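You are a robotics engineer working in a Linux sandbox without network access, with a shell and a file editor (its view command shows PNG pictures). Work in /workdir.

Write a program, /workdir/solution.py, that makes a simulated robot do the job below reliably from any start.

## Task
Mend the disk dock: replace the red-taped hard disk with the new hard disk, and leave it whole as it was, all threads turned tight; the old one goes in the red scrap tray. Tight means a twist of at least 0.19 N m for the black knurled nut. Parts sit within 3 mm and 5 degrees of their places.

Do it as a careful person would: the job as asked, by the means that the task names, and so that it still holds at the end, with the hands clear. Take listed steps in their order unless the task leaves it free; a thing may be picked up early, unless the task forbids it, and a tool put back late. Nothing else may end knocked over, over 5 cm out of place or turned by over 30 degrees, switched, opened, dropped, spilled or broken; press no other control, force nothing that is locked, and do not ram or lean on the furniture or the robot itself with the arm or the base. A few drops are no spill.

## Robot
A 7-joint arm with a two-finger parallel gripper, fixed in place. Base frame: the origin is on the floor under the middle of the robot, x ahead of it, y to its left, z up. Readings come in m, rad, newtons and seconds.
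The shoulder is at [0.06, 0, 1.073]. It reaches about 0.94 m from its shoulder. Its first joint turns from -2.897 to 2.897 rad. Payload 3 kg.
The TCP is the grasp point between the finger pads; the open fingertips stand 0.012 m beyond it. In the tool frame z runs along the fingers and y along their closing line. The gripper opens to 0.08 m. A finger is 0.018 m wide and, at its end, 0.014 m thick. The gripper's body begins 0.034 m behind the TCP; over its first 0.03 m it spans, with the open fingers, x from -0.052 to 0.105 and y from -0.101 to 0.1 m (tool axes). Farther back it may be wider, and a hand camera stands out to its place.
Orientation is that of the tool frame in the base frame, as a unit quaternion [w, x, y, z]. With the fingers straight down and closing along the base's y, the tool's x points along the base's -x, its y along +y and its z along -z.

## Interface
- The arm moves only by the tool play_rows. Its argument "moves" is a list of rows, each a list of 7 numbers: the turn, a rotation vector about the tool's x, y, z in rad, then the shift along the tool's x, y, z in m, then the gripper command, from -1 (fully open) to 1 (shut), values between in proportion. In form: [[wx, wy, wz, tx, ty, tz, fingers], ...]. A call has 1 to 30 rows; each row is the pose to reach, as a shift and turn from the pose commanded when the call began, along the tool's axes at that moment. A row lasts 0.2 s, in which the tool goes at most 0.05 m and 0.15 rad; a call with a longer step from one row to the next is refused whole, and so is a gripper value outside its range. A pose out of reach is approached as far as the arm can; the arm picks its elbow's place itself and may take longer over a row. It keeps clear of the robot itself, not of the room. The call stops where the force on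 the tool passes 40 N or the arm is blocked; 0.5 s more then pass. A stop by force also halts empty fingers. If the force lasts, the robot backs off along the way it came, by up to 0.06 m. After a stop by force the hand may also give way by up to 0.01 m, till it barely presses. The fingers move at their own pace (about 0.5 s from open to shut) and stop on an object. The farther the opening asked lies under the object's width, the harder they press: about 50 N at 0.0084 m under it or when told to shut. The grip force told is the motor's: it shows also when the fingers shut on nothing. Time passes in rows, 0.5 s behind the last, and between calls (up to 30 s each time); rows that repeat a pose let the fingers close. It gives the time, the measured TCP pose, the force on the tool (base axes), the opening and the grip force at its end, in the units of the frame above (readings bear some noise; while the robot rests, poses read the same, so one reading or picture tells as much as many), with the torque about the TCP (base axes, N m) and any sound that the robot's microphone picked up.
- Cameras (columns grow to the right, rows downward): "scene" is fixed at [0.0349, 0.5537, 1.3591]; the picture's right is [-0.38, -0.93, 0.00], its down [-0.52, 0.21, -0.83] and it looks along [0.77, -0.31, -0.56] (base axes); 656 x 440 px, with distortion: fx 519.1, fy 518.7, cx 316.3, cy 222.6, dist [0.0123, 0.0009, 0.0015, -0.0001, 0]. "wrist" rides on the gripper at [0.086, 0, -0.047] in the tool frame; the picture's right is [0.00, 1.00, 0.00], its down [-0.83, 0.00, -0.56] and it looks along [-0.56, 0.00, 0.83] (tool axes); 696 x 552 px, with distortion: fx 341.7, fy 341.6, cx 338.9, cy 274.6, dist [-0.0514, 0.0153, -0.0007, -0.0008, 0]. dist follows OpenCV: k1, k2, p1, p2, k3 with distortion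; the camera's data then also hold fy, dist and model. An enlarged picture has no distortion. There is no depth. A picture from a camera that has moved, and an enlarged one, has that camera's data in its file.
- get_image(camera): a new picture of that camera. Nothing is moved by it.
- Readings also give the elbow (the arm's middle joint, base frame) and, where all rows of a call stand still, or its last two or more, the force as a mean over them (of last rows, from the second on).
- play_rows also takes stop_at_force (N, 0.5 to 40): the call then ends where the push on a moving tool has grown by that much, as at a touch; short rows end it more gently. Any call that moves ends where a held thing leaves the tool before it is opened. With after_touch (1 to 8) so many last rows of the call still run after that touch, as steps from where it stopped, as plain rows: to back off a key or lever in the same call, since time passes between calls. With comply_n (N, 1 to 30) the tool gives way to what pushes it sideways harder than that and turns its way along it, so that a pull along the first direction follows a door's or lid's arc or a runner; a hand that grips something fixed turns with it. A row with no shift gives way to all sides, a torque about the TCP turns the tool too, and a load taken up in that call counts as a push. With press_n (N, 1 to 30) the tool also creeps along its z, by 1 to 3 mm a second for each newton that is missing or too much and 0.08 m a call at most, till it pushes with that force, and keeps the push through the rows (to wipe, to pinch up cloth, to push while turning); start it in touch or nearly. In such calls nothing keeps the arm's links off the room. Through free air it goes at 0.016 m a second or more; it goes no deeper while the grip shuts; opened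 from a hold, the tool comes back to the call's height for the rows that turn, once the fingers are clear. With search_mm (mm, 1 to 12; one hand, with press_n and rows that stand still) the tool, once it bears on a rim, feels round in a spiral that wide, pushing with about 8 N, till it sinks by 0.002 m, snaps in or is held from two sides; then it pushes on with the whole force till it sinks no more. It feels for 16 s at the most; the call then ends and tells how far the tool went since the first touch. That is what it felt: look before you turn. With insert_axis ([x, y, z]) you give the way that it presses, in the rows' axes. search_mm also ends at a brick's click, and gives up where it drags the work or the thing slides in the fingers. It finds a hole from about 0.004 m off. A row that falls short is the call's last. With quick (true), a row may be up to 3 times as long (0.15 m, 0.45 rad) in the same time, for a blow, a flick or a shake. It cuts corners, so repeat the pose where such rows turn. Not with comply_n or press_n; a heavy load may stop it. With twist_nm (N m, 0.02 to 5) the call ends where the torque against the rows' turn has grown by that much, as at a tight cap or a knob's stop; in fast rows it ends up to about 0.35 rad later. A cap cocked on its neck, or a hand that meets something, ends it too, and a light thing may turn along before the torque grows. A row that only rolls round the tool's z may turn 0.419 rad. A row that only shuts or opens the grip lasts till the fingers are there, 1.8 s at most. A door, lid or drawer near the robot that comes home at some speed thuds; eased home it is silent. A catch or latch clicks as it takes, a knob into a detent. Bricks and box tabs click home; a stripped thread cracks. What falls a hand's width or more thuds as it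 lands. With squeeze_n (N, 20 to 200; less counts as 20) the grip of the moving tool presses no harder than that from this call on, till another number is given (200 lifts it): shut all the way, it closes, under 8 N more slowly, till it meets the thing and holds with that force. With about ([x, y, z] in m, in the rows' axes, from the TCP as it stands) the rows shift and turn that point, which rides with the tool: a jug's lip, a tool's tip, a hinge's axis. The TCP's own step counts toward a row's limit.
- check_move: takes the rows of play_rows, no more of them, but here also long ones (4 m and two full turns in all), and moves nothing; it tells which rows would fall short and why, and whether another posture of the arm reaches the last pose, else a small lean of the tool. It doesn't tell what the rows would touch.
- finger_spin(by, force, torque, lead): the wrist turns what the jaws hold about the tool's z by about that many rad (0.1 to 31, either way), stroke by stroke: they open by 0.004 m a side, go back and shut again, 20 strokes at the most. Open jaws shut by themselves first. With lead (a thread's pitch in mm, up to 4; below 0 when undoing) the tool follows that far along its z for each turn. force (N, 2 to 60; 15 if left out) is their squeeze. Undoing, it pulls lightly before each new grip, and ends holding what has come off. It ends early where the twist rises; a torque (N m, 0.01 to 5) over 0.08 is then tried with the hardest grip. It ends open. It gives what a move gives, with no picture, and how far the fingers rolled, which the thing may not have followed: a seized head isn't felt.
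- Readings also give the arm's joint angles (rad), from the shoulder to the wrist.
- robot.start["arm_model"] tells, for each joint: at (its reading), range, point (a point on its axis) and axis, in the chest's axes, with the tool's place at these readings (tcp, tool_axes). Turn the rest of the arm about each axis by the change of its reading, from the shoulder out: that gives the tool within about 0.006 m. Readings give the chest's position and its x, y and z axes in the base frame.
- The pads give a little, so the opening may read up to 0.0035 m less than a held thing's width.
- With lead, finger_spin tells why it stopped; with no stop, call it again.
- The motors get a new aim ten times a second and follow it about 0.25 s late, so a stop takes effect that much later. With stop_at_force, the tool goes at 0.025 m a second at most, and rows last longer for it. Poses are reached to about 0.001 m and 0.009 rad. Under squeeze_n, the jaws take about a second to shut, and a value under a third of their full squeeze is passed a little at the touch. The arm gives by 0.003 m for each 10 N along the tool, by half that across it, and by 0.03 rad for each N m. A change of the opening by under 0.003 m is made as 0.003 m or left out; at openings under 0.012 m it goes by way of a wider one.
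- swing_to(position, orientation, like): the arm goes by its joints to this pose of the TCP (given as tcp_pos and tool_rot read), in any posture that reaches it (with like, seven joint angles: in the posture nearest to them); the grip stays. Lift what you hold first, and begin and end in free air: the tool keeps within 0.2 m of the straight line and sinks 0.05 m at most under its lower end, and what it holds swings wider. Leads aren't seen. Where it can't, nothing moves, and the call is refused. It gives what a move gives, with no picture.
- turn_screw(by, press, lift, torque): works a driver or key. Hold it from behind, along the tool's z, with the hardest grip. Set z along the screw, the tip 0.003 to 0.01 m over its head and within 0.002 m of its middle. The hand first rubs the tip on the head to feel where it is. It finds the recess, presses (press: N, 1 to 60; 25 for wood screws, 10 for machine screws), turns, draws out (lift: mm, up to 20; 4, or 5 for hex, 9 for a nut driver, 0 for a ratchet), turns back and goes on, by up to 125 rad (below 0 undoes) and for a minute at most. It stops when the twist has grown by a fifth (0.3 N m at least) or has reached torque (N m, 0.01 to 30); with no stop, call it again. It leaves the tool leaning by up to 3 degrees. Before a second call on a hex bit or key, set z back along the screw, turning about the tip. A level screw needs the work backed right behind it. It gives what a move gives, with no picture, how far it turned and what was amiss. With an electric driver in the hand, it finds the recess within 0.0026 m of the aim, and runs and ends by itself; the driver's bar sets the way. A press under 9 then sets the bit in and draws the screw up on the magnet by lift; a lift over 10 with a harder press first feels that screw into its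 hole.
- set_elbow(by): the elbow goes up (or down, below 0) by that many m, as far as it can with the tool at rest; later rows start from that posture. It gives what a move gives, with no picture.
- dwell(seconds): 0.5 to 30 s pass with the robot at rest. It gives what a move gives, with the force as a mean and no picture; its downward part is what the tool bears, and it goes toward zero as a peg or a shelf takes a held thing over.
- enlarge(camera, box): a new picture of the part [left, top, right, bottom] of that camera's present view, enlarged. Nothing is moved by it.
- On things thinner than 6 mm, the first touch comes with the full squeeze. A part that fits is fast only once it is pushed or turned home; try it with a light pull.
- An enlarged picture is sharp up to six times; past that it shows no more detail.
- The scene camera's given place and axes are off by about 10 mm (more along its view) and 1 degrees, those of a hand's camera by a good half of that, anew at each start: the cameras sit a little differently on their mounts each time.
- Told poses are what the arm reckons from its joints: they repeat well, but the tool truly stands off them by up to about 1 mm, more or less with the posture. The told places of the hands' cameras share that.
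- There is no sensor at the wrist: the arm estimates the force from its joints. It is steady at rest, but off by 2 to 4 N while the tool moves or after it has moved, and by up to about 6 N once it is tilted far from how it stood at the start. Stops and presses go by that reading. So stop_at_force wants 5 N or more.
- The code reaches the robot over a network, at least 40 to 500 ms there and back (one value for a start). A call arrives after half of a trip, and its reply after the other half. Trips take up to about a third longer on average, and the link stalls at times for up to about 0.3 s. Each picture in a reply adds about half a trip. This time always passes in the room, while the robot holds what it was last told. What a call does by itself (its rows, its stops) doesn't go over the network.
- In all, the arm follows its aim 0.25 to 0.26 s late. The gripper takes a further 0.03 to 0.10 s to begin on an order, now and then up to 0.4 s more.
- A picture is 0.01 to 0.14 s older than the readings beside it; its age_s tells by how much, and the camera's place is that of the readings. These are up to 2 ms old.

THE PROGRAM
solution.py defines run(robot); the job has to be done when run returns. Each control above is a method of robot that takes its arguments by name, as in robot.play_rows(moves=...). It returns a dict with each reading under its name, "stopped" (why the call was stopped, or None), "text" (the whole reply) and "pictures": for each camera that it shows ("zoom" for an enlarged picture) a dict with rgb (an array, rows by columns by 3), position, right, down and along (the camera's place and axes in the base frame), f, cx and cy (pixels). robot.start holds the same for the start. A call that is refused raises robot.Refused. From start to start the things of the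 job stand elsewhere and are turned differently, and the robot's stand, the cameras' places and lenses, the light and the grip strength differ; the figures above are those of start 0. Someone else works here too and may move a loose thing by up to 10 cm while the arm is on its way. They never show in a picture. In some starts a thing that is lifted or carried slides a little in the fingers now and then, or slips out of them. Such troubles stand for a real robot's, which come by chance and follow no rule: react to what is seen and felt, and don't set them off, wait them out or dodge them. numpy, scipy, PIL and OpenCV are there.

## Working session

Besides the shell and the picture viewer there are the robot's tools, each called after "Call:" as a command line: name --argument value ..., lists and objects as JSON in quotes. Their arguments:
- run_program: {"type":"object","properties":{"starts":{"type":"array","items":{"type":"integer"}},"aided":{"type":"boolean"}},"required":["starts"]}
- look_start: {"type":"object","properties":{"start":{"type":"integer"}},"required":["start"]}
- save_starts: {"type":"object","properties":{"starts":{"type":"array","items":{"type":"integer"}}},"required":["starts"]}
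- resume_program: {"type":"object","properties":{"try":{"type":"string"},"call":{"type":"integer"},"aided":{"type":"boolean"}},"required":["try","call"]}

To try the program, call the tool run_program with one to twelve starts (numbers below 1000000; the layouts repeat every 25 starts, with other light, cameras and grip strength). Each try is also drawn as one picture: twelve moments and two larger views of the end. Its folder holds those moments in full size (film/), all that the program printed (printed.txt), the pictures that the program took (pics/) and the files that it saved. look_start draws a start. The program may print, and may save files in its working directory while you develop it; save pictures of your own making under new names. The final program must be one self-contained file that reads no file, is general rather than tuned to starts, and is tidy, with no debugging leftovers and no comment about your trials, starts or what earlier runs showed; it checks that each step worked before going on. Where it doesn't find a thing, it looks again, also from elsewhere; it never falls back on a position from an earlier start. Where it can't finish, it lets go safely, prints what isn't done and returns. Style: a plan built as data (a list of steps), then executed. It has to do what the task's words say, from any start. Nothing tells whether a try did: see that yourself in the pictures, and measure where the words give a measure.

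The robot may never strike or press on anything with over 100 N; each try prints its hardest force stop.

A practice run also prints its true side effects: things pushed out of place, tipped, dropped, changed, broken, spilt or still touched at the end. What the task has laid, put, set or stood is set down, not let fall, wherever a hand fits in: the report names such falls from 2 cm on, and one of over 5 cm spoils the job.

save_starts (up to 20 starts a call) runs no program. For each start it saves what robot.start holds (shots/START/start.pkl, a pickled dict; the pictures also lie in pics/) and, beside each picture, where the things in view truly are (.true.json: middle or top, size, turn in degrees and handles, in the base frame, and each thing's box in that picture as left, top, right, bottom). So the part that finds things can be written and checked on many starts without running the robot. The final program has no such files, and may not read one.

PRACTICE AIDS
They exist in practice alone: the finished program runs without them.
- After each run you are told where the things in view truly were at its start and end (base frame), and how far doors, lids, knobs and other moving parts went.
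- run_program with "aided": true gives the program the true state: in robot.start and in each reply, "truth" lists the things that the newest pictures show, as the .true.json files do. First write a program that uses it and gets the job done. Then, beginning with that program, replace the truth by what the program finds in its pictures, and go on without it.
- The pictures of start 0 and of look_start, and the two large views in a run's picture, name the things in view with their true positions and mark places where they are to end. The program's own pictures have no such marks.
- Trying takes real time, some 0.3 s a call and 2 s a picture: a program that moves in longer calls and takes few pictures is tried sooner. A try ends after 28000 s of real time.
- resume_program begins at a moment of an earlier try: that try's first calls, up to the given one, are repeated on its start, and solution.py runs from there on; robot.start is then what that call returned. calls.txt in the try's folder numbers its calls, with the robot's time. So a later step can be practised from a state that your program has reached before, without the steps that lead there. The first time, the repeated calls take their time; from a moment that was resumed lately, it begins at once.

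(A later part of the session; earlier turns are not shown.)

```bash
cd /workdir; cat dev/p5_job.py dev/p6_hand.py
```

```text
# ---------------------------------------------------------------------------------------------
# The bench: what stands where, and how the hand gets to it
# ---------------------------------------------------------------------------------------------

BENCH_GUESS = 0.74                  # only to begin the search; the calibration measures the height
TRAVEL_HEIGHT = 0.165               # over the bench, clear of the dock and the new disk
LEAFLET_HEIGHT, LEAFLET_LEAN = 0.3, 0.3
PARTS = {"nut": NUT, "bar": BAR, "old disk": DISK, "new disk": DISK}
FLIPS = [np.eye(4), turn(z=np.pi), turn(x=np.pi), turn(y=np.pi)]


class Bench:
    """Keeps track of the things. A part is in the dock, holder, hand or tray, or aside, astray or lost."""

    def __init__(self, robot):
        self.robot, self.arm = robot, Arm(robot)
        self.level = BENCH_GUESS
        self.poses = {}                                 # of the things that stand by themselves
        self.where = {"nut": "dock", "bar": "dock", "old disk": "dock", "new disk": "holder"}
        self.last_seen = {}                             # the poses of lost parts
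        self.slot = self.mat = None
        self.lookouts, self.earlier_views, self.earlier_poses = [], [], {}
        self.held = self.in_hand = None                 # the part in the hand, its pose in the tool's frame
        self.disk_home = self.nut_tight = False

    # What is known

    def seat(self, part):
        """A part's place in the dock."""
        x, z = {"nut": (0, NUT_SEAT), "bar": (0, BAR_SEAT)}.get(part, (self.slot, DISK_SEAT))
        return self.poses["dock"] @ shift(x, 0, z)

    def pose(self, part):
        where = self.where[part]
        if where == "dock":
            return self.seat(part)
        if where == "holder":
            return raised(self.poses["holder"], HOLDER_SEAT)
        if where == "hand":
            return self.arm.tool @ self.in_hand
        return self.last_seen[part] if where == "lost" else self.poses[part]

    def shape(self, name, without=None):
        """A thing's shape, with the parts that sit in it now."""
        if name == "dock":
            docked = {part for part in PARTS if self.where[part] == "dock" and part != without}
            filled = [x for x in SLOTS if x != self.slot or docked & {"old disk", "new disk"}]
            return (DOCK + [disk_at(x, DISK_SEAT) for x in filled]
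                    + bar_at(BAR_SEAT) * ("bar" in docked) + [nut_at(NUT_SEAT)] * ("nut" in docked))
        if name == "holder":
            return FULL_HOLDER if self.where["new disk"] == "holder" else HOLDER
        return TRAY if name == "tray" else PARTS[name]

    def things(self, *but):
        """All that is in the way of the hand or of the camera's sight."""
        return [Thing(TRAY_WALLS if name == "tray" else self.shape(name), pose)
                for name, pose in self.poses.items() if name not in but]

    def lose(self, part):
        self.last_seen[part], self.where[part] = self.pose(part), "lost"
        self.poses.pop(part, None)
        if part == self.held:
            self.held = self.arm.held_width = None

    def hand_points(self, gap, loaded=True):
        points = skin(HAND + fingers(gap))
        return np.vstack([points, apply(self.in_hand, skin(PARTS[self.held]))]) if self.held and loaded else points

    def room(self, points, *but):
        """How far these points are from the things on the mat; unknown ones may lean back, like the leaflet."""
        from_strange = self.mat.read(self.mat.from_strange, points) + LEAFLET_LEAN * (points[:, 2] - self.level)
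        return min(clearance(points, self.things(*but)), from_strange.min())

    # Getting about

    def aloft(self, tool):
        """The pose, raised till the hand and its load are over everything."""
        points = apply(tool, self.hand_points(self.arm.gap))
        inside = -self.mat.read(self.mat.from_strange, points) if self.mat else 0.0
        heights = self.level + np.clip(inside / LEAFLET_LEAN, TRAVEL_HEIGHT, LEAFLET_HEIGHT)
        return raised(tool, max(0.0, np.max(heights - points[:, 2])))

    def rise(self):
        top = drawn_in(self.aloft(self.arm.tool))
        if top[2, 3] > self.arm.tool[2, 3] + 0.002:
            self.arm.move(top)

    def travel(self, target):
        """Goes up, across and down to the target."""
        offset = target[:2, 3] - self.arm.tool[:2, 3]
        if np.linalg.norm(offset) > 0.006 or apart(self.arm.tool, target)[1] > 0.06:
            self.rise()
            over = self.aloft(target)
            sag = max(self.aloft(pose)[2, 3] - pose[2, 3] for pose in self.arm.path(over, 0.03))
            if sag > 0.006:
                self.arm.move(drawn_in(raised(self.arm.tool, sag)))
                over = raised(over, sag)
            if apart(over, target)[0] > 0.002:
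                self.arm.move(drawn_in(over))
        self.arm.move(target)

    def look(self):
        view = self.arm.look()
        if self.held:
            self.measure_hold(view)
            view.in_front.append(Thing(PARTS[self.held], self.pose(self.held)))
        return view

    def look_from(self, tool):
        self.travel(drawn_in(self.aloft(tool)))
        return self.look()

    def look_at(self, point, heading, distance, lean=0.0, aside=0.0):
        """Takes a picture of a point, from the side to which the heading points."""
        return self.look_from(aimed_at(point, heading, distance, lean, aside))

    def lookout(self, point, swing=0.0, distance=0.42):
        """A tool pose from which the camera overlooks the bench round a point."""
        return drawn_in(aimed_at(np.array([*point[:2], self.level]), bearing(point) + np.pi + swing, distance, -0.2))

    def look_round(self, point):
        """Yields views of the bench round a point, from one side after another."""
        for swing, aside in ((0, 0), (0.9, 0), (-0.9, 0), (0, 0.3), (0, -0.3), (2.2, 0)):
            yield self.look_from(self.lookout(apply(turn(z=aside), point), swing, 0.4))

    # Finding things

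    def guesses(self, name, view):
        """Rough poses of the dock, the holder or the tray, from the patches of its colour."""
        unknown, shape = view.covered(self.things(name)), self.shape(name)
        if name == "tray":
            mask = ndimage.binary_fill_holes(view.coloured("red"))
        elif name == "holder":
            mask, shape = view.coloured("pink"), HOLDER
            unknown |= ~view.coloured("mat")
        elif self.where["bar"] == "dock":
            mask, shape = view.coloured("blue"), bar_at(BAR_SEAT)
        else:
            unknown |= self.off_mat(view)
            mask = ~view.coloured("mat") & ~unknown
        return candidates([Ballot(view, mask, unknown)], shape, turned_rests(self.level))[:6]

    def off_mat(self, view):
        return ~self.mat.read(self.mat.whole, view.floor(self.level)).reshape(view.rgb.shape[:2])

    def refit(self, name, views, guess, reaches=WIDE):
        return fit(views, self.shape(name), guess, resting(guess), reaches, self.things(name))

    def spot(self, name, views):
        """Looks for a thing in these views, first where it was; tells whether it is there."""
        known = self.poses.get(name)
        fits = [] if known is None else [self.refit(name, views, known, NARROW)]
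        if not fits or fits[0][1] < SURE_FIT:
            guesses = [known] if name in PARTS else [guess for view in views for guess in self.guesses(name, view)]
            fits += [self.refit(name, views, guess) for guess in guesses]
        pose, quality = max(fits, key=lambda pair: pair[1], default=(None, 0.0))
        if quality >= GOOD_FIT:
            self.poses[name] = pose if known is None else facing_like(pose, known)
        return quality >= GOOD_FIT

    def search(self, name):
        """Looks from several sides for a thing that is not where it was."""
        if name in PARTS:
            self.lose(name)
            raise Trouble(f"the {name} is no longer where it was")
        around = self.poses.get(name, self.poses["dock"])[:3, 3]
        if not any(self.spot(name, [view]) for view in self.look_round(around)):
            raise Trouble(f"the {name} is not to be seen")

    def traces(self, part, view, earlier=None):
        """The ballot of where a view may show a lost part."""
        unknown, bare = view.covered(self.things()), view.coloured("mat")
        if earlier is None:
            unknown |= self.off_mat(view)
            mask = ~bare & ~unknown
        else:
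            changed = view.changed(earlier, self.level)
            former = view.covered([Thing(PARTS[part], self.earlier_poses[part])]) | earlier.covered([])
            mask, unknown = changed & ~bare & ~former, unknown | changed | former
        return Ballot(view, view.coloured("blue") & (mask | unknown) if part == "bar" else mask, unknown)

    def leads(self, part, views):
        """Yields poses at which a lost part may lie: from what has changed on the bench, then from new views."""
        shape = PARTS[part]
        ballots = [self.traces(part, view, earlier) for view, earlier in zip(views, self.earlier_views)]
        rests = [rest for height in np.arange(0.01, 0.14, 0.025) for rest in all_rests(self.level + height)]
        guesses = candidates(ballots, shape[:1], rests)[:8]
        fits = [fit(views, shape, guess, ANYHOW, NARROW, self.things())
                for guess in guesses + [self.last_seen[part], self.earlier_poses[part], self.seat(part)]]
        yield from (pose for pose, quality in sorted(fits, key=lambda pair: -pair[1]) if quality >= GOOD_FIT)
        yield from guesses
        rests = [settled(shape, rest, self.level) for rest in all_rests(0.0)]
        for view in self.look_round(self.last_seen[part][:3, 3]):
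            yield from candidates([self.traces(part, view)], shape[:1], rests)[:2]

    def locate(self, part, views):
        """Finds a lost part, however it lies, and measures it from nearby."""
        visits = {}
        for lead in self.leads(part, views):
            point = next((point for point in visits if np.linalg.norm(point - lead[:3, 3]) < 0.05), tuple(lead[:3, 3]))
            if point not in visits:
                visits[point] = [self.look_at(np.array(point), bearing(point) + np.pi + swing, 0.22)
                                 for swing in (-1.0, 0.6, 2.2)]
            guesses = [lead] + [shift(*lead[:3, 3]) @ rest for rest in all_rests(0.0)[5:12] if part == "nut"]
            pose, quality = best_fit(visits[point], PARTS[part], guesses, ANYHOW, self.things())
            if quality >= GOOD_FIT:
                self.found(part, pose, visits[point])
                return
        raise Trouble(f"the {part} is not to be seen")

    def found(self, part, pose, views):
        """Notes where a lost part lies, and which way round."""
        def likeness(flipped):
            if part == "new disk":
                return disk_likeness(views, flipped, self.things() + [Thing(DISK, pose)])
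            return flipped[2, 2] - 0.1 * apart(flipped, self.last_seen[part])[1]

        pose = max((pose @ flip for flip in FLIPS), key=likeness)
        if part == "nut":
            pose = pose @ turn(z=np.arctan2(pose[2, 1], pose[2, 0]))
        rest = settled(PARTS[part], pose, self.level)
        if apart(rest, pose)[1] * np.linalg.norm(PARTS[part][0].half) < 0.002:
            pose = rest if apart(rest, pose)[0] < 0.002 else raised(rest, pose[2, 3] - rest[2, 3])
        from_seat = apply(inverse(self.seat(part)), pose[:3, 3])
        if part == "nut" and np.all(np.abs(from_seat) < (0.003, 0.003, 0.012)):
            self.where[part] = "dock"
        else:
            self.where[part], self.poses[part] = "astray", pose

    def survey(self):
        """Looks over the bench, brings the places of all things up to date, and maps the free room."""
        dock = self.poses["dock"][:3, 3]
        self.lookouts = self.lookouts or [self.lookout(apply(turn(z=aside), dock), swing)
                                          for swing, aside in ((2.3, 0.0), (0.7, -0.11), (-0.9, 0.11))]
        self.rise()
        if not self.held:
            self.arm.open(FULLY_OPEN)
        views = [self.look_from(lookout) for lookout in self.lookouts]
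        for name in dict.fromkeys(["dock", "tray", "holder", *self.poses]):
            if not self.spot(name, views):
                self.lose(name) if name in PARTS else self.search(name)
        for part in PARTS:
            if self.where[part] == "lost":
                self.locate(part, views)
        self.mat = MatMap(views, self.things(), self.poses["dock"][:3, 3])
        if not self.held:
            self.earlier_views, self.earlier_poses = views, {part: self.pose(part) for part in PARTS}

    def approach(self, name, hover):
        """Brings the tool to hover(), a pose near the named thing, and follows if the thing was moved."""
        for _ in range(6):
            target = hover()
            self.travel(drawn_in(target))
            if not self.spot(name, [self.look()]):
                self.search(name)
            elif apart(hover(), target)[0] < 0.005 and apart(hover(), target)[1] < 0.05:
                return
        raise Trouble(f"the {name} cannot be measured")

    def line_up(self, name, goal, tip=(0, 0, 0)):
        """Corrects the tool's pose to goal() by sight, till the point tip of the tool's frame is right."""
        for attempt in range(6):
            before = self.poses[name]
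            if not self.spot(name, [self.look()]) or apart(before, self.poses[name])[0] > 0.004:
                raise Trouble(f"the {name} is no longer where it was")
            miss = np.linalg.norm((apply(goal(), tip) - apply(self.arm.tool, tip))[:2])
            if miss < 0.0003 + 0.0001 * attempt and apart(goal(), self.arm.tool)[1] < 0.005 + 0.002 * attempt:
                return
            self.arm.move(goal())

    def measure_hold(self, view):
        """Finds how the held part lies in the fingers: it may have slid or turned between the pads."""
        across = np.abs(self.in_hand[1, :3]) > 0.7
        spread = np.concatenate([np.where(across, 0.0003, 0.005), np.where(across, 0.1, 0.004)])
        slides = grid((0, -0.005, 0.005), (0, 0.003, 0.006, 0.009, -0.003), (0, -0.1, 0.1, -0.2, 0.2))
        if self.held == "nut" and self.in_hand[2, 2] < -0.99:       # the pads' grooves keep it straight
            spread, slides = np.array([0.0003, 0.0003, 0.005, 0.004, 0.004, 1e-6]), slides[:25:5]
        slides = [(0, 0, 0)] + sorted(slides, key=lambda slide: np.abs(slide) @ (1, 1, 0.04))
        best, best_quality = None, 0.0
        for index, (x, z, tip) in enumerate(slides):
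            guess = self.arm.tool @ shift(x, 0, z) @ turn(y=tip) @ self.in_hand
            pose, quality = fit([view], PARTS[self.held], guess, spread, WIDE if index else NARROW, self.things())
            if quality > best_quality + 0.05:
                best, best_quality = pose, quality
            if best_quality > 0.7 - 0.01 * index:
                break
        if best_quality >= 0.3:
            self.in_hand = inverse(self.arm.tool) @ best

    def is_seated(self, part):
        """Looks from two sides whether a part sits right in its place in the dock; if not, it counts as lost."""
        if self.where[part] != "dock":
            return False
        seat = self.seat(part)
        front = min((yaw_of(seat) + quarter for quarter in (-np.pi / 2, np.pi / 2)),
                    key=lambda heading: abs(posture(pointing_down(seat[:3, 3], heading))[1]))
        views = [self.look_at(seat[:3, 3], front + swing, 0.2, 0.3) for swing in (0.5, -0.5)]
        if not self.spot("dock", views):
            self.search("dock")
        others = self.things("dock") + [Thing(self.shape("dock", without=part), self.poses["dock"])]
        pose, quality = fit(views, PARTS[part], self.seat(part), NEARLY_LEVEL / 4, NARROW, others)
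        if quality < GOOD_FIT or apart(pose, self.seat(part))[0] > 0.002:
            self.lose(part)
        return self.where[part] == "dock"


# ---------------------------------------------------------------------------------------------
# Taking and leaving parts. A grip is a pose of the tool in the part's frame.
# ---------------------------------------------------------------------------------------------

NUT_GRIP = shift(z=0.005) @ DOWN
NUT_GRIPS = [turn(z=yaw) @ NUT_GRIP for yaw in np.arange(12) * np.pi / 6]
BAR_GRIPS = [turn(z=yaw) @ shift(z=0.008) @ DOWN for yaw in (0, np.pi)]
EDGE_GRIPS = [turn(z=yaw) @ shift(z=0.043) @ DOWN for yaw in (0, np.pi)]
# The fingers take the faces off the middle, where they pass the stud; they lean to reach farther.
FACE_GRIPS = [turn(z=yaw) @ shift(way * min(0.022 + 0.012 * lean, 0.028), 0, 0.04) @ DOWN @ turn(y=-way * lean)
              for lean in np.arange(0, 0.95, 0.05) for way in (1, -1) for yaw in (-np.pi / 2, np.pi / 2)]


def width_in(part, grip):
    return 2 * PARTS[part][0].half[np.abs(grip[:3, 1]).argmax()]


def opening_for(part, grip):
    return min(width_in(part, grip) + 0.016, FULLY_OPEN)


def grip_room(bench, part, grip):
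    """The room that the open hand has on its way down to this grip on a loose part; 0 if there is no way."""
    tool = bench.pose(part) @ grip
    if tool[2, 2] > -0.55 or not reachable(tool) or not reachable(raised(tool, 0.04)):
        return 0.0
    if part not in bench.poses:
        return 1.0
    points = bench.hand_points(opening_for(part, grip), loaded=False)
    if apply(tool, points)[:, 2].min() < bench.level + 0.001:
        return 0.0
    return bench.room(np.vstack([apply(withdrawn(tool, height), points) for height in (0, 0.025, 0.05)]))


def best_grip(bench, part, grips):
    """Of these grips, the one with room for the hand that turns the wrist least, or None."""
    merits = [(min(room, 0.006) - 0.001 * abs(posture(bench.pose(part) @ grip)[1]), grip)
              for grip in grips for room in [grip_room(bench, part, grip)] if room > 0.001]
    return max(merits, key=lambda pair: pair[0], default=(0, None))[1]


def lower(bench, target, force=8, slack=0.002):
    """Goes on to a target gently; tells whether it got there. A first touch may be the arm's own drag."""
    return bench.arm.feel(target, force) < slack or bench.arm.feel(target, force) < slack


def reach_for(bench, part, grip):
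    """Brings the open fingers round a part, after lining them up just over it."""
    def hover():
        return withdrawn(bench.pose(part) @ grip, 0.03)

    host = part if part in bench.poses else bench.where[part]
    bench.rise()
    bench.arm.open(opening_for(part, grip))
    bench.approach(host, lambda: bench.aloft(hover()))
    if grip_room(bench, part, grip) <= 0:
        raise Trouble(f"the hand has no room at the {part}")
    bench.travel(hover())
    bench.line_up(host, hover)
    if not lower(bench, bench.pose(part) @ grip):
        bench.lose(part)
        raise Trouble(f"something is in the fingers' way to the {part}")


def hold(bench, part, pose):
    """Shuts the fingers on a part that has this pose."""
    arm = bench.arm
    arm.shut()
    in_hand = inverse(arm.tool) @ pose
    if part == "nut":
        in_hand = in_hand @ turn(z=np.arctan2(in_hand[1, 0], -in_hand[1, 1]))
    if abs(arm.gap - width_in(part, inverse(in_hand))) > 0.004:
        bench.lose(part)
        raise Trouble(f"the fingers have missed the {part}")
    in_hand[1, 3] = 0.0
    bench.held, bench.where[part], bench.in_hand, arm.held_width = part, "hand", in_hand, arm.gap
    bench.poses.pop(part, None)


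def take(bench, part, grip):
    reach_for(bench, part, grip)
    hold(bench, part, bench.pose(part))


def lift(bench, height, force):
    """Draws the held part straight up out of whatever it sits in, unless the hand is over everything already."""
    tool, part = bench.arm.tool, bench.held
    if apart(bench.aloft(tool), tool)[0] > 0.002 and not lower(bench, raised(tool, height), force, 0.003):
        bench.lose(part)
        raise Trouble(f"the {part} does not come free")


def let_go(bench, where, pose=None, widen=0.012):
    """Opens the fingers; a part that is left standing by itself is expected at this pose."""
    part, bench.held = bench.held, None
    bench.where[part] = where
    if pose is not None:
        bench.poses[part] = pose
    bench.arm.open(min(bench.arm.gap + widen, FULLY_OPEN))


def free_place(bench, part, grip, up=UP, keep=()):
    """The pose on bare mat, with the part's direction up on top, that has most room for it and for the hand."""
    mat, half, lying = bench.mat, PARTS[part][0].half, aligning(up, UP)
    tall = [Thing(bench.shape(name), bench.poses[name]) for name in ("dock", "holder")]
    from_tall = np.minimum(mat.distance_to(tall), mat.from_strange)
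    from_any = np.minimum(from_tall, mat.distance_to(bench.things() + list(keep)))
    from_edge = np.minimum(from_any, mat.distance_from(~mat.bare))
    hand = apply(lying @ grip, skin(HAND + fingers(opening_for(part, grip)), 0.03))
    heights = hand[:, 2] + np.abs(up) @ half
    needs = [(from_edge, apply(lying, skin(PARTS[part][:1], 0.03))), (from_tall, hand[heights < 0.135]),
             (from_any, hand[heights < max(0.04, heights.min() + 0.01)])]
    needs = [(room, np.unique(np.round(points * (1, 1, 0), 3), axis=0)) for room, points in needs]
    places = mat.square(np.arange(len(mat.points)))[::2, ::2][from_edge[::2, ::2] > half.min()]
    places = mat.points[places] + (0, 0, np.abs(up) @ half)
    dock = bench.poses["dock"][:3, 3]
    places = places[mat.read(mat.from_strange, (places + dock) / 2) > 0.03]
    handy = (0.1 * np.minimum(mat.read(mat.distance_from(~mat.whole), places), 0.12)
             - 0.04 * np.linalg.norm(places - dock, axis=1))
    options = []
    for yaw in np.linspace(0, 2 * np.pi, 36, endpoint=False):
        rooms = [mat.read(room, places[:, None] + apply(turn(z=yaw), points)).min(1) for room, points in needs]
        least = np.minimum.reduce(rooms)
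        merit = np.minimum(least, 0.03) + 0.15 * np.minimum(rooms[0], 0.06) + handy
        for index in sorted(np.flatnonzero(least > 0.006), key=lambda index: -merit[index]):
            pose = upright(*places[index], yaw) @ lying
            stretch, roll = posture(pose @ grip)
            if stretch < STRETCH - 0.015 and abs(roll) < ROLL_PLAY - 0.4:
                options.append((merit[index] - 0.002 * abs(roll - 0.4), pose))
                break
    if not options:
        raise Trouble(f"there is no room on the mat for the {part}")
    return max(options, key=lambda pair: pair[0])[1]


def set_down(bench, place, where="aside", floor=0.0):
    """Sets the held part down at this pose, by touch."""
    part = bench.held
    bench.travel(drawn_in(bench.aloft(place @ inverse(bench.in_hand))))
    if not lower(bench, raised(place @ inverse(bench.in_hand), 0.03), slack=0.004):
        raise Trouble(f"something is under the {part}")
    bench.look()
    bench.arm.move(raised(place @ inverse(bench.in_hand), 0.012))
    if not lower(bench, raised(place @ inverse(bench.in_hand), -0.001), 6, 0.005):
        raise Trouble(f"something is under the {part}")
    let_go(bench, where, settled(PARTS[part], bench.pose(part), bench.level + floor))
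    bench.arm.move(withdrawn(bench.arm.tool, 0.04))


def any_grips(part):
    """Yields grips on a part from all sides."""
    half = PARTS[part][0].half
    if part == "nut":
        closings, offsets = [turn(z=yaw) for yaw in np.arange(12) * np.pi / 6], (0,)
    else:
        closings = [aligning((0, 1, 0), way * axis) for axis in np.eye(3)[half < 0.037] for way in (1, -1)]
        offsets = (0, 0.035, -0.035)
    for closing in closings:
        for angle, offset, depth in grid(np.arange(48) * np.pi / 24, offsets, (0.008, 0.004, 0.0, -0.002)):
            grip = closing @ turn(y=angle)
            surface = np.min(half / np.maximum(np.abs(grip[:3, 2]), 1e-6))
            grip[:3, 3] = offset * np.eye(3)[half.argmax()] - (surface - depth) * grip[:3, 2]
            if np.all(np.abs(apply(grip, (0, 0, 0.003))) < half):
                yield grip


def way_up(part, grip):
    """The direction of a part that is best turned up to set it down from this grip, and how far from right that is."""
    half = PARTS[part][0].half
    hand = apply(grip, skin(HAND + fingers(opening_for(part, grip)), 1.0))
    leans = [(grip @ turn(roll, lean))[:3, 2] for roll, lean, _ in grid((0, -0.5, 0.5), np.arange(-9, 10) / 10, [0])]
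    options = [(np.inf, UP)]
    for up in [*np.eye(3), *-np.eye(3), *-np.array(leans)]:
        top, height = top_face(PARTS[part], up), np.abs(up) @ half
        if grip[:3, 2] @ up < -0.55 and (hand @ up).min() > 0.001 - height and height - np.abs(top) @ half < 0.01:
            wrong = {"old disk": 0, "bar": 1 - abs(top[2])}.get(part, 1 - top[2])
            options.append((2 * wrong + np.linalg.norm(up - top), up))
    return min(options, key=lambda pair: pair[0])[::-1]


def take_anyhow(bench, part):
    """Takes a part that lies awkwardly by the grip from which it can best be set right."""
    options = []
    for grip in any_grips(part):
        room = grip_room(bench, part, grip)
        if room > 0.0015:
            pad = apply(grip, grid((-0.006, 0, 0.006), [0], (-0.004, 0.0, 0.004, 0.008, 0.011)))
            bite = np.mean(PARTS[part][0].distance(pad) < 0)
            upright_hand = -(bench.pose(part) @ grip)[2, 2]
            options.append((20 * min(room, 0.005) + 0.6 * bite + 0.3 * upright_hand - way_up(part, grip)[1]
                            - 3 * np.linalg.norm(grip[:3, 3]), grip))
    if not options:
        raise Trouble(f"the {part} lies where the hand cannot take it")
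    take(bench, part, max(options, key=lambda pair: pair[0])[1])
    lift(bench, 0.03, 15)
    bench.rise()
    bench.look()


def put_aside(bench):
    """Sets the held part down on the mat, as nearly right way up as its grip allows."""
    grip = inverse(bench.in_hand)
    set_down(bench, free_place(bench, bench.held, grip, way_up(bench.held, grip)[0]))


def fetch(bench, part, choose_grip):
    """Takes a part by the chosen grip; if it lies so that there is none, it is set right first."""
    for _ in range(5):
        grip = choose_grip()
        if grip is not None:
            take(bench, part, grip)
            return
        take_anyhow(bench, part)
        put_aside(bench)
        bench.lose(part)
        bench.survey()
    raise Trouble(f"the {part} cannot be set right")
```

```bash
cd /workdir; cat dev/p7_steps.py
```

```text
# ---------------------------------------------------------------------------------------------
# The steps
# ---------------------------------------------------------------------------------------------

# roll from mid-range, lean, distance, and how far aside the camera stands
CALIBRATION_VIEWS = ((0.8, 0.0, 0.24, 0.08), (0.8, 0.3, 0.2, 0.0), (0.8, 0.0, 0.24, -0.08), (2.1, 0.0, 0.2, 0.0),
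                     (0.8, -0.3, 0.2, 0.0), (-0.6, 0.0, 0.2, 0.0), (-1.8, 0.0, 0.2, 0.0))
THREAD_PITCH_MM = 1.0
SNUG_NM, TIGHT_NM = 0.12, (0.23, 0.29)


def dock_in(bench, view):
    """The dock's pose as one view has it while the camera is not yet calibrated, or None."""
    pose, quality = best_fit([view], WHOLE_DOCK, bench.guesses("dock", view)[:3], NEARLY_LEVEL)
    if quality >= SURE_FIT:
        bench.level = pose[2, 3]
    return pose if quality >= GOOD_FIT else None


def find_dock(bench):
    pictures = bench.robot.start["pictures"]
    hints = [guess[:3, 3] for camera in ("scene", "wrist")
             for guess in bench.guesses("dock", View(pictures[camera]))[:1]]
    ahead = bearing(bench.arm.tool[:3, 3])
    sweep = [apply(turn(z=ahead + aside), (0.72, 0, 0)) for aside in (0, 0.6, 1.2, 0.3, -0.6, -1.2)]
    for point in hints + sweep:
        lookout = bench.lookout(point, distance=0.45)
        if not bench.arm.swing(lookout) and bench.arm.round_mast():
            bench.arm.swing(lookout)
        pose = dock_in(bench, bench.look_from(lookout))
        if pose is not None:
            return pose
    raise Trouble("the dock is not to be seen")


def survey_dock(bench):
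    """Finds the dock, calibrates the camera on it, and reads the taped disk's slot and the way the disks face."""
    dock = find_dock(bench)
    middle = apply(dock, (0, 0, 0.1))
    views, poses = [], []
    for roll, lean, distance, aside in CALIBRATION_VIEWS:
        view = bench.look_at(middle, bearing(middle) + np.pi - ROLL_MIDDLE - roll, distance, lean, aside)
        pose = dock_in(bench, view)
        if pose is not None:
            views.append(view)
            poses.append(facing_like(pose, dock))
    if len(views) < len(CALIBRATION_VIEWS) - 1:
        raise Trouble("the dock cannot be measured")
    mount, dock, _ = fit_mount(views, WHOLE_DOCK, poses)
    checks = [fit([view], WHOLE_DOCK, dock, resting(dock), NARROW) for view in views]
    if any(quality < GOOD_FIT or apart(pose, dock)[0] > 0.0015 for pose, quality in checks):
        raise Trouble("the views of the dock disagree")
    bench.arm.mount, bench.level = mount, dock[2, 3]
    for quarter in (-np.pi / 2, np.pi / 2):
        if not lettered_side(views, dock) and reachable(drawn_in(pointing_down(middle, yaw_of(dock) + quarter))):
            views.append(bench.look_at(apply(dock, (0, 0, 0.05)), yaw_of(dock) + quarter, 0.25, 0.3))
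    side = lettered_side(views, dock)
    dock = dock if side < 0 else dock @ turn(z=np.pi)
    taped = taped_slots(views, dock)
    if side == 0 or len(taped) != 1:
        raise Trouble("the disks in the dock cannot be told apart")
    bench.poses["dock"], bench.slot = dock, taped[0]


def stud_grip(bench):
    """The grip on the nut in its place from which the camera looks at the dock's near side."""
    grips = [turn(z=yaw) @ NUT_GRIP for yaw in (-np.pi / 2, np.pi / 2)]
    return min(grips, key=lambda grip: abs(posture(bench.seat("nut") @ grip)[1] + ROLL_MIDDLE))


def fetch_nut(bench):
    """Gets the nut into the hand: unscrews it if it is on its stud, and else picks it up."""
    if bench.where["nut"] != "dock":
        fetch(bench, "nut", lambda: best_grip(bench, "nut", NUT_GRIPS))
        return
    arm, grip = bench.arm, stud_grip(bench)
    reach_for(bench, "nut", grip)
    bench.line_up("dock", lambda: bench.seat("nut") @ grip)
    bench.nut_tight = False
    if not any("come off" in arm.note(bench.robot.finger_spin(by=-31, lead=-THREAD_PITCH_MM, force=25, torque=1.0))
               for _ in range(4)):
        bench.lose("nut")
        raise Trouble("the nut does not come off")
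    hold(bench, "nut", arm.tool @ shift(z=0.001) @ inverse(NUT_GRIP))


def remove_nut(bench):
    for_bar = free_place(bench, "bar", BAR_GRIPS[0])
    fetch_nut(bench)
    kept_free = [Thing(BAR, for_bar), Thing(fingers(0.05), for_bar @ BAR_GRIPS[0])]
    set_down(bench, free_place(bench, "nut", NUT_GRIP, keep=kept_free))


def remove_bar(bench):
    fetch(bench, "bar", lambda: best_grip(bench, "bar", BAR_GRIPS))
    lift(bench, 0.026, 12)
    put_aside(bench)


def laying_arc(bench, yaw, lean):
    """Tool poses that stand the held disk's far end in the tray and lay it down, turning between the pads."""
    length = bench.in_hand[2, 3] + DISK_HALF[2]
    frame = bench.poses["tray"] @ turn(z=yaw) @ shift(0.047 + 0.004 * abs(np.sin(yaw)), 0, TRAY_FLOOR)
    slopes = np.linspace(np.pi / 2 - lean, 0.19, 12)
    return [frame @ pointing_down(apply(turn(y=slope), (-length, 0, DISK_HALF[0])), 0, -lean) for slope in slopes]


def laying_way(bench):
    """The direction over the tray and the lean with which the hand has most room to lay the disk down."""
    points, merits = bench.hand_points(FULLY_OPEN, loaded=False), {}
    for quarter, askew, lean in grid(range(4), (0, -0.2, 0.2), (0.85, 0.7, 0.55, 0.4)):
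        arc = laying_arc(bench, quarter * np.pi / 2 + askew, lean)
        poses = [raised(arc[0], 0.1), raised(arc[0], 0.05), arc[0], arc[6], arc[-1], backed_off(arc[-1])]
        if (quarter % 2 or not askew) and all(reachable(pose) for pose in poses):
            room = bench.room(np.vstack([apply(pose, points) for pose in poses]), "tray")
            if room > 0.005:
                merits[quarter * np.pi / 2 + askew, lean] = (min(room, 0.02) + 0.02 * lean + 0.004 * (quarter % 2)
                                                             - 0.02 * abs(askew) - 0.001 * abs(posture(arc[0])[1]))
    if not merits:
        raise Trouble("the hand has no room at the scrap tray")
    return max(merits, key=merits.get)


def backed_off(tool):
    return raised(tool @ shift(z=-0.015), 0.02)


def lay_in_tray(bench):
    """Lays the disk, which hangs in the fingers by its edges, flat in the tray."""
    tray = bench.poses["tray"][:3, 3]
    if not bench.spot("tray", [bench.look_at(tray, bearing(tray) + np.pi, 0.33, aside=0.14)]):
        bench.search("tray")
    way = laying_way(bench)
    bench.approach("tray", lambda: raised(laying_arc(bench, *way)[0], 0.06))
    arc = laying_arc(bench, *way)
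    if not lower(bench, raised(arc[0], 0.004), 8, 0.008):
        raise Trouble("something is in the way over the scrap tray")
    bench.arm.play(arc, squeeze_n=20, stop_at_force=20)
    flat = bench.poses["tray"] @ upright(0, 0, TRAY_FLOOR + DISK_HALF[0], way[0]) @ turn(y=np.pi / 2)
    let_go(bench, "tray", flat)
    bench.arm.move(backed_off(bench.arm.tool))


def set_in_tray(bench):
    """Sets the disk into the tray the way up that it is held."""
    grip = inverse(bench.in_hand)
    up = way_up("old disk", grip)[0]
    hand = apply(grip, bench.hand_points(opening_for("old disk", grip), loaded=False))
    places = [bench.poses["tray"] @ upright(0, 0, TRAY_FLOOR + np.abs(up) @ DISK_HALF, yaw) @ aligning(up, UP)
              for yaw in np.arange(4) * np.pi / 2]
    rooms = [bench.room(apply(place, hand) + (0, 0, 0.002)) if reachable(place @ grip) else 0 for place in places]
    if max(rooms) <= 0:
        raise Trouble("the hand has no room at the scrap tray")
    set_down(bench, places[np.argmax(rooms)], "tray", TRAY_FLOOR)


def scrap_old_disk(bench):
    if lies_in_tray(bench):
        return
    grip = best_grip(bench, "old disk", EDGE_GRIPS)
    if grip is None:
        take_anyhow(bench, "old disk")
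        set_in_tray(bench)
    else:
        take(bench, "old disk", grip)
        lift(bench, 0.05, 35)
        lay_in_tray(bench)


def lies_in_tray(bench):
    """Whether the old disk was last seen lying within the scrap tray's walls."""
    corners = apply(inverse(bench.poses["tray"]) @ bench.pose("old disk"), DISK[0].corners)
    return "old disk" in bench.poses and np.all(np.abs(corners) < (*TRAY[0].half[:2], 0.08))


def face_grip(bench):
    """The most upright grip on the new disk's faces that suits both its present place and the dock, or None."""
    dock = Thing(bench.shape("dock", without="new disk"), bench.poses["dock"])
    for grip in FACE_GRIPS:
        here, there = bench.pose("new disk") @ grip, bench.seat("new disk") @ grip
        if (all(reachable(pose) and posture(pose)[0] < STRETCH - 0.002 for pose in (here, there, raised(there, 0.11)))
                and clearance(apply(there, skin(HAND + fingers(0.02), 0.004)), [dock]) > 0.001
                and clearance(apply(here, skin(HAND)), bench.things()) > 0.002
                and grip_room(bench, "new disk", grip) > 0.001):
            return grip
    return None


def survey_holder(bench):
    """Looks at both faces of the new disk, to learn which has the green board."""
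    for _ in range(3):
        middle = apply(bench.poses["holder"], (0, 0, 0.05))
        near_end = min((yaw_of(bench.poses["holder"]) + quarter for quarter in (-np.pi / 2, np.pi / 2)),
                       key=lambda heading: np.cos(heading - bearing(middle)))
        views = [bench.look_at(middle, near_end + swing, 0.22, 0.2) for swing in (0.7, -0.7)]
        pose, quality = bench.refit("holder", views, bench.poses["holder"])
        things = bench.things("holder") + [Thing(FULL_HOLDER, pose)]
        likeness = [disk_likeness(views, raised(pose @ flip, HOLDER_SEAT), things) for flip in FLIPS[:2]]
        if quality >= GOOD_FIT and np.ptp(likeness) > 0.15:
            bench.poses["holder"] = pose @ FLIPS[np.argmax(likeness)]
            return
        bench.search("holder")
    raise Trouble("the new disk's sides cannot be told apart")


def mate(bench, gap, tip, depth):
    """Lines the held part up, by gap over its seat, and lowers it till it is less than depth over it."""
    part = bench.held

    def over_seat(height):
        return raised(bench.seat(part), height) @ inverse(bench.in_hand)

    bench.approach("dock", lambda: bench.aloft(over_seat(gap)) @ shift(y=0.05 if part == "bar" else 0))
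    for _ in range(4):
        bench.travel(over_seat(gap))
        bench.line_up("dock", lambda: over_seat(gap), apply(bench.in_hand, (0, 0, -tip)))
        if lower(bench, over_seat(0), 10, depth):
            return
    raise Trouble(f"the {part} does not go into its place")


def fit_new_disk(bench):
    arm = bench.arm
    if bench.where["new disk"] == "holder":
        survey_holder(bench)
    fetch(bench, "new disk", lambda: face_grip(bench))
    bench.disk_home = False
    lift(bench, 0.045, 35)
    arm.sounds = ""
    mate(bench, 0.046, DISK_HALF[2], 0.005)
    for force in (20, 30, 36):
        if "snap" not in arm.sounds:
            arm.feel(raised(arm.tool, -0.02), force, 0.002)
    bench.disk_home = "snap" in arm.sounds
    let_go(bench, "dock", widen=0.005)


def refit_bar(bench):
    suited = [grip for grip in BAR_GRIPS if reachable(bench.seat("bar") @ grip)]

    def choose_grip():
        grip = best_grip(bench, "bar", suited)
        return best_grip(bench, "bar", BAR_GRIPS) if grip is None else grip

    fetch(bench, "bar", choose_grip)
    lift(bench, 0.026, 12)
    if not reachable(bench.seat("bar") @ inverse(bench.in_hand)):       # its two ends are alike
        bench.in_hand = bench.in_hand @ turn(z=np.pi)
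    mate(bench, 0.025, BAR_HALF[2], 0.002)
    let_go(bench, "dock")


def refit_nut(bench):
    def over_stud(height):
        return raised(bench.seat("nut") @ stud_grip(bench), height + bench.in_hand[2, 3] - NUT_GRIP[2, 3])

    def spin(by, torque):
        return "twist" in arm.note(bench.robot.finger_spin(by=by, lead=THREAD_PITCH_MM, torque=torque))

    arm = bench.arm
    fetch_nut(bench)
    bench.approach("dock", lambda: bench.aloft(over_stud(0.02)))
    bench.travel(over_stud(0.012))
    bench.line_up("dock", lambda: over_stud(0.012))
    arm.feel(over_stud(0.0), 6, 0.001)
    bench.held, bench.where["nut"], arm.held_width = None, "dock", None
    if not any(spin(25, SNUG_NM) for _ in range(4)):
        bench.lose("nut")
        raise Trouble("the nut does not run down its thread")
    bench.nut_tight = any([spin(1.5, torque) for torque in TIGHT_NM])
    arm.open(0.04)


def is_mended(bench):
    return lies_in_tray(bench) and all(bench.where[part] == "dock" for part in ("new disk", "bar", "nut"))


# ---------------------------------------------------------------------------------------------
# The plan, and how it is carried out
# ---------------------------------------------------------------------------------------------

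Step = namedtuple("Step", "what action worked")

PLAN = [
    Step("find the dock and its red-taped disk", survey_dock, lambda bench: bench.mat is not None),
    Step("unscrew the nut and set it aside", remove_nut, lambda bench: bench.where["nut"] == "aside"),
    Step("lift off the bar and set it aside", remove_bar, lambda bench: bench.where["bar"] == "aside"),
    Step("lay the red-taped disk in the scrap tray", scrap_old_disk, lies_in_tray),
    Step("push the new disk home in the free slot", fit_new_disk,
         lambda bench: bench.disk_home and bench.is_seated("new disk")),
    Step("put the bar back on its pins", refit_bar, lambda bench: bench.is_seated("bar")),
    Step("screw the nut on tight", refit_nut, lambda bench: bench.nut_tight and bench.is_seated("nut")),
    Step("take the hand away and look the work over", Bench.rise, is_mended),
]
ATTEMPTS = 5


def regroup(bench):
    """After a mishap: empties the hand, backs away and finds out where everything is."""
    arm = bench.arm
    if arm.has_lost_hold():
        bench.lose(bench.held)
    if bench.held:
        bench.survey()
        put_aside(bench)
    else:
        arm.open(min(arm.gap + 0.006, FULLY_OPEN))
    if "dock" in bench.poses:
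        bench.survey()


def carry_out(bench, step):
    """Does a step and looks over the bench, again if need be; tells whether it has worked."""
    for attempt in range(ATTEMPTS):
        try:
            if attempt:
                regroup(bench)
            step.action(bench)
            bench.survey()
            if step.worked(bench):
                return True
            print(f"Trying to {step.what}: the check shows that it has not worked.")
        except (Trouble, bench.robot.Refused) as trouble:
            print(f"Trying to {step.what}: {trouble}.")
    return False


def leave_safely(bench):
    """Sets down what the hand holds, on free mat or else right under it, and takes the hand away."""
    arm, troubles = bench.arm, (Trouble, bench.robot.Refused)
    with contextlib.suppress(*troubles):
        if bench.held and not arm.has_lost_hold():
            put_aside(bench)
    with contextlib.suppress(*troubles):
        if bench.held and not arm.has_lost_hold():
            arm.feel(raised(arm.tool, bench.level - arm.tool[2, 3]), 6)
    with contextlib.suppress(*troubles):
        arm.open(min(arm.gap + 0.006, FULLY_OPEN))
        bench.rise()


def run(robot):
    bench = Bench(robot)
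    for index, step in enumerate(PLAN):
        if not carry_out(bench, step):
            leave_safely(bench)
            print("Not done: " + "; ".join(left.what for left in PLAN[index:]) + ".")
            return
    print("Done: the dock is mended and the old disk is in the scrap tray.")
```

```bash
cd /workdir; cat dev/recorder.py; cat dev/tools.py; cat dev/lg; cat runs/021_start10/printed.txt | head -40; wc -l runs/021_start10/log.txt
```

```text
# ======== development only ========
import pickle as _pk, time as _time, traceback as _tb, os as _os, glob as _glob
RESUME = None
DROPS = ()
SEED = 0
ALL = ('remove_nut','remove_bar','scrap_old_disk','fit_new_disk','refit_bar','refit_nut')
def tilt_of(p): return np.arccos(np.clip(p[2,2],-1,1))
def _ps(p): return '[%.4f %.4f %.4f] y%.1f t%.1f'%(*p[:3,3],np.degrees(yaw_of(p)),np.degrees(tilt_of(p)))
class _End(BaseException): pass
class _Rec:
    def __init__(s, robot, old=None, upto=10**9):
        s.r=robot; s.Refused=robot.Refused if robot else RuntimeError; s.log=[]; s.lines=[]; s.old=[]; s.n=0; s.seen={}; s.pic=''
        if old:
            s.old=_pk.load(open(old+'/rec.pkl','rb'))[:upto+1]
            own=sorted(_glob.glob(old+'/pics/*.png'),key=lambda f:int(_os.path.basename(f).split('_')[0]))
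            allp=[p for e in _pk.load(open(old+'/rec.pkl','rb')) for p in e[2].get('pictures',{}).values() if 'file' not in p]
            own=own[len(own)-len(allp):]
            for e in s.old:
                for p in e[2].get('pictures',{}).values():
                    if 'file' not in p: p['file']=own.pop(0)
        s.start=s._call('start',{})
    def say(s,*a): s.lines.append(' '.join(str(x) for x in a))
    def _call(s,name,kw):
        if s.n<len(s.old):
            n0,k0,r=s.old[s.n]
            if n0!=name: s.say('DIVERGED',s.n,n0,name); raise _End()
            r=dict(r); r['pictures']={c:dict(p,rgb=cv2.imread(p['file'])[:,:,::-1]) for c,p in r.get('pictures',{}).items()}
        elif s.r is None: raise _End()
        else:
            try: r=s.r.start if name=='start' else s._faulty(name,kw)
            except s.Refused as e: r={'refused':str(e)}
        s.log.append((name,kw,dict(r,pictures={c:{k:v for k,v in p.items() if k!='rgb'} for c,p in r.get('pictures',{}).items()})))
        k={a:(b if a!='moves' else len(b)) for a,b in kw.items()}
        if 'refused' in r: s.say(s.n,name,k,'REFUSED',r['refused']); s.n+=1; raise s.Refused(r['refused'])
        if 'tcp_pos' in r: s.say(s.n,name[:6],str(k).replace("'",""),'t',r['time_s'],r['tcp_pos'],'F',r['ft_force'],'g',r['finger_gap'],'q7',r['joint angles'][6],('STOP '+r['stopped'].replace('stopped in row ','').split('the force on the tool changed')[0][:110]) if r['stopped'] else '',('HEARD '+str(r['heard'])) if 'heard' in r else '',r.get('fingers rolled',''))
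        else: s.say(s.n,name,*[p.get('file','') for p in r.get('pictures',{}).values()])
        if r.get('truth') and name!='play_rows':
            for t in r['truth']:
                key=(t['name'],str(t.get('centre')),t['yaw'],t.get('tilt'))
                if 'centre' in t and key not in s.seen and any(w in t['name'] for w in ('disk','nut','bar','scrap')): s.seen[key]=1; s.say('      TRUE',*key)
        s.n+=1
        return {k:v for k,v in r.items() if k!='truth'}
    def _faulty(s,name,kw):
        step=[f.name for f in _tb.extract_stack() if f.name in DROPS]
        if name=='play_rows' and step and s.bench.held and s.bench.arm.held_width:
            if 'rng' not in s.__dict__: s.rng=np.random.default_rng(int(abs(s.start['tcp_pos'][0])*1e4)+SEED); s.left={}
            left=s.left.setdefault(step[0],s.rng.uniform(0.02,0.42)); rows=np.array(kw['moves'])
            way=np.cumsum(np.linalg.norm(np.diff(np.vstack([np.zeros(3),rows[:,3:6]]),axis=0),axis=1))
            s.left[step[0]]-=way[-1]
            if 0<left<=way[-1]:
                k=int(np.searchsorted(way,left)); rows=rows[np.minimum(np.arange(k+3),len(rows)-1)]; rows[k:,6]=max(-1,1-2*(s.bench.arm.gap+0.005)/0.08)
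                s.r.play_rows(**dict(kw,moves=rows.tolist())); s.say('   INJECTED DROP',s.bench.held)
                return s.r.play_rows(moves=[[0,0,0,0,0,0,1]]*3)
        return getattr(s.r,name)(**kw)
    def __getattr__(s,name): return lambda **kw: s._call(name,kw)
_run=run
def run(robot, old=None, upto=10**9):
    global print, fit, fit_mount, disk_likeness
    if RESUME and robot: old,upto=RESUME
    rec=_Rec(robot,old,upto); import builtins
    def print(*a): rec.say('##',*a); builtins.print(*a) if robot else None
    if not hasattr(Bench,'_o'): Bench._o=(Bench.spot,Bench.measure_hold,fit,fit_mount,disk_likeness,Bench.__init__,Bench.found)
    o_spot,o_hold,o_fit,o_mount,o_side,o_init,o_found=Bench._o; Q=[]
    def fit(*a,**k):
        r=o_fit(*a,**k); Q.append(round(float(r[1]),2))
        if _tb.extract_stack(limit=2)[0].name=='is_seated': rec.say('   seated',Q[-1],np.round((inverse(a[2])@r[0])[:3,3]*1000,1))
        return r
    def fit_mount(*a):
        r=o_mount(*a); rec.say('   mount',np.round(r[0][:3,3]*1000,1),np.round(rotvec(r[0])*1000,1),_ps(r[1]),round(r[2],2)); return r
    def disk_likeness(*a):
        r=o_side(*a); rec.say('   side',r); return r
    def spot(b,name,view,*a,**k):
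        Q.clear(); r=o_spot(b,name,view,*a,**k); rec.view=view; rec.say('   spot',name,r,Q[:8],_ps(b.poses[name]) if r and name in b.poses else ''); return r
    def mhold(b,view):
        Q.clear(); r=o_hold(b,view); rec.say('   hold',b.held,len(Q),Q[0],max(Q),np.round(b.in_hand[:3,3]*1000,1),np.round(b.in_hand[:3,2],3)); return r
    def found(b,part,pose,views):
        rec.views=views; o_found(b,part,pose,views); rec.say('   FOUND',part,b.where[part],Q[-3:],_ps(b.pose(part)),np.round(b.pose(part)[:3,2],2))
    Bench.found=found
    def init(b,r): rec.bench=b; o_init(b,r)
    Bench.spot,Bench.measure_hold,Bench.__init__=spot,mhold,init
    t0=_time.process_time()
    try: _run(rec)
    except _End: rec.say('END OF RECORD')
    except Exception as e: rec.say(*[f'{f.name}:{f.lineno}' for f in _tb.extract_tb(e.__traceback__)]); print('CRASH',repr(e))
    rec.say('cpu',_time.process_time()-t0)
    if robot:
        _pk.dump(rec.log,open('rec.pkl','wb')); open('log.txt','w').write('\n'.join(rec.lines)+'\n')
    return rec
import json,glob,sys,pickle
import numpy as np, cv2
np.set_printoptions(precision=4,suppress=True,linewidth=170)
for _f in sorted(glob.glob('/workdir/dev/p[0-9]_*.py')): exec(compile(open(_f).read(),_f,'exec'))
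def loadpic(f):
    d=json.load(open(f.replace('.png','.json'))); d['rgb']=cv2.imread(f)[:,:,::-1]; return d
def loadview(f,mount=np.eye(4),gap=0.08):
    v=View(loadpic(f),mount); v.tool=v.told@inverse(CAMERA); v.in_front=[Thing(fingers(gap),v.tool)]; return v
def overlay(v,things,k=2,crop=None,gain=1.0):
    im=cv2.resize(np.clip(v.rgb[:,:,::-1]*gain,0,255).astype(np.uint8),None,fx=k,fy=k,interpolation=cv2.INTER_CUBIC); allp=[]
    for shape,pose in things:
        pts,px,n=v.outline(shape,pose)
        if not len(px): continue
        o,w=v.edge_offsets(px,n,2); allp.append(px)
        for p,oo,ww in zip(px,o,w):
            cv2.circle(im,tuple(int(round(x*16)) for x in (p+0.5)*k-0.5),20,(0,255,0) if abs(oo)<1.2 and ww>0.1 else (255,0,255),-1,cv2.LINE_AA,4)
    if crop=='auto' and allp:
        p=np.vstack(allp); crop=[*np.maximum(p.min(0)-20,0),*(p.max(0)+20)]
    if crop is not None and crop!='auto': im=im[int(crop[1]*k):int(crop[3]*k),int(crop[0]*k):int(crop[2]*k)]
    return im
def tile(ims,cols,out='/workdir/dev/m.jpg',size=None):
    if size: ims=[cv2.resize(i,None,fx=min(size[0]/i.shape[1],size[1]/i.shape[0]),fy=min(size[0]/i.shape[1],size[1]/i.shape[0]),interpolation=cv2.INTER_AREA) for i in ims]
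    h=max(i.shape[0] for i in ims); w=max(i.shape[1] for i in ims)
    ims=[np.pad(i,((0,h-i.shape[0]),(0,w-i.shape[1]),(0,0))) for i in ims]
    while len(ims)%cols: ims.append(np.zeros_like(ims[0]))
    cv2.imwrite(out,np.vstack([np.hstack(ims[i:i+cols]) for i in range(0,len(ims),cols)]),[1,92])
def ps(p): return '[%.4f %.4f %.4f] yaw %.2f tilt %.2f'%(*p[:3,3],np.degrees(yaw_of(p)),np.degrees(tilt_of(p)))
exec(open('/workdir/dev/recorder.py').read())
import builtins; pr=builtins.print
#!/bin/bash
# lg run [n last lines]
grep -v '^[0-9]* get_image' /workdir/runs/$1*/log.txt | sed 's/play_r {moves: /p/; s/stop_at_force/sf/' | cut -c1-${3:-170} | tail -n ${2:-30}
Trying to unscrew the nut and set it aside: something is under the nut.
Trying to lift off the bar and set it aside: it slipped out of the fingers.
Trying to lift off the bar and set it aside: the bar is no longer where it was.
Done: the dock is mended and the old disk is in the scrap tray.
622 runs/021_start10/log.txt
```

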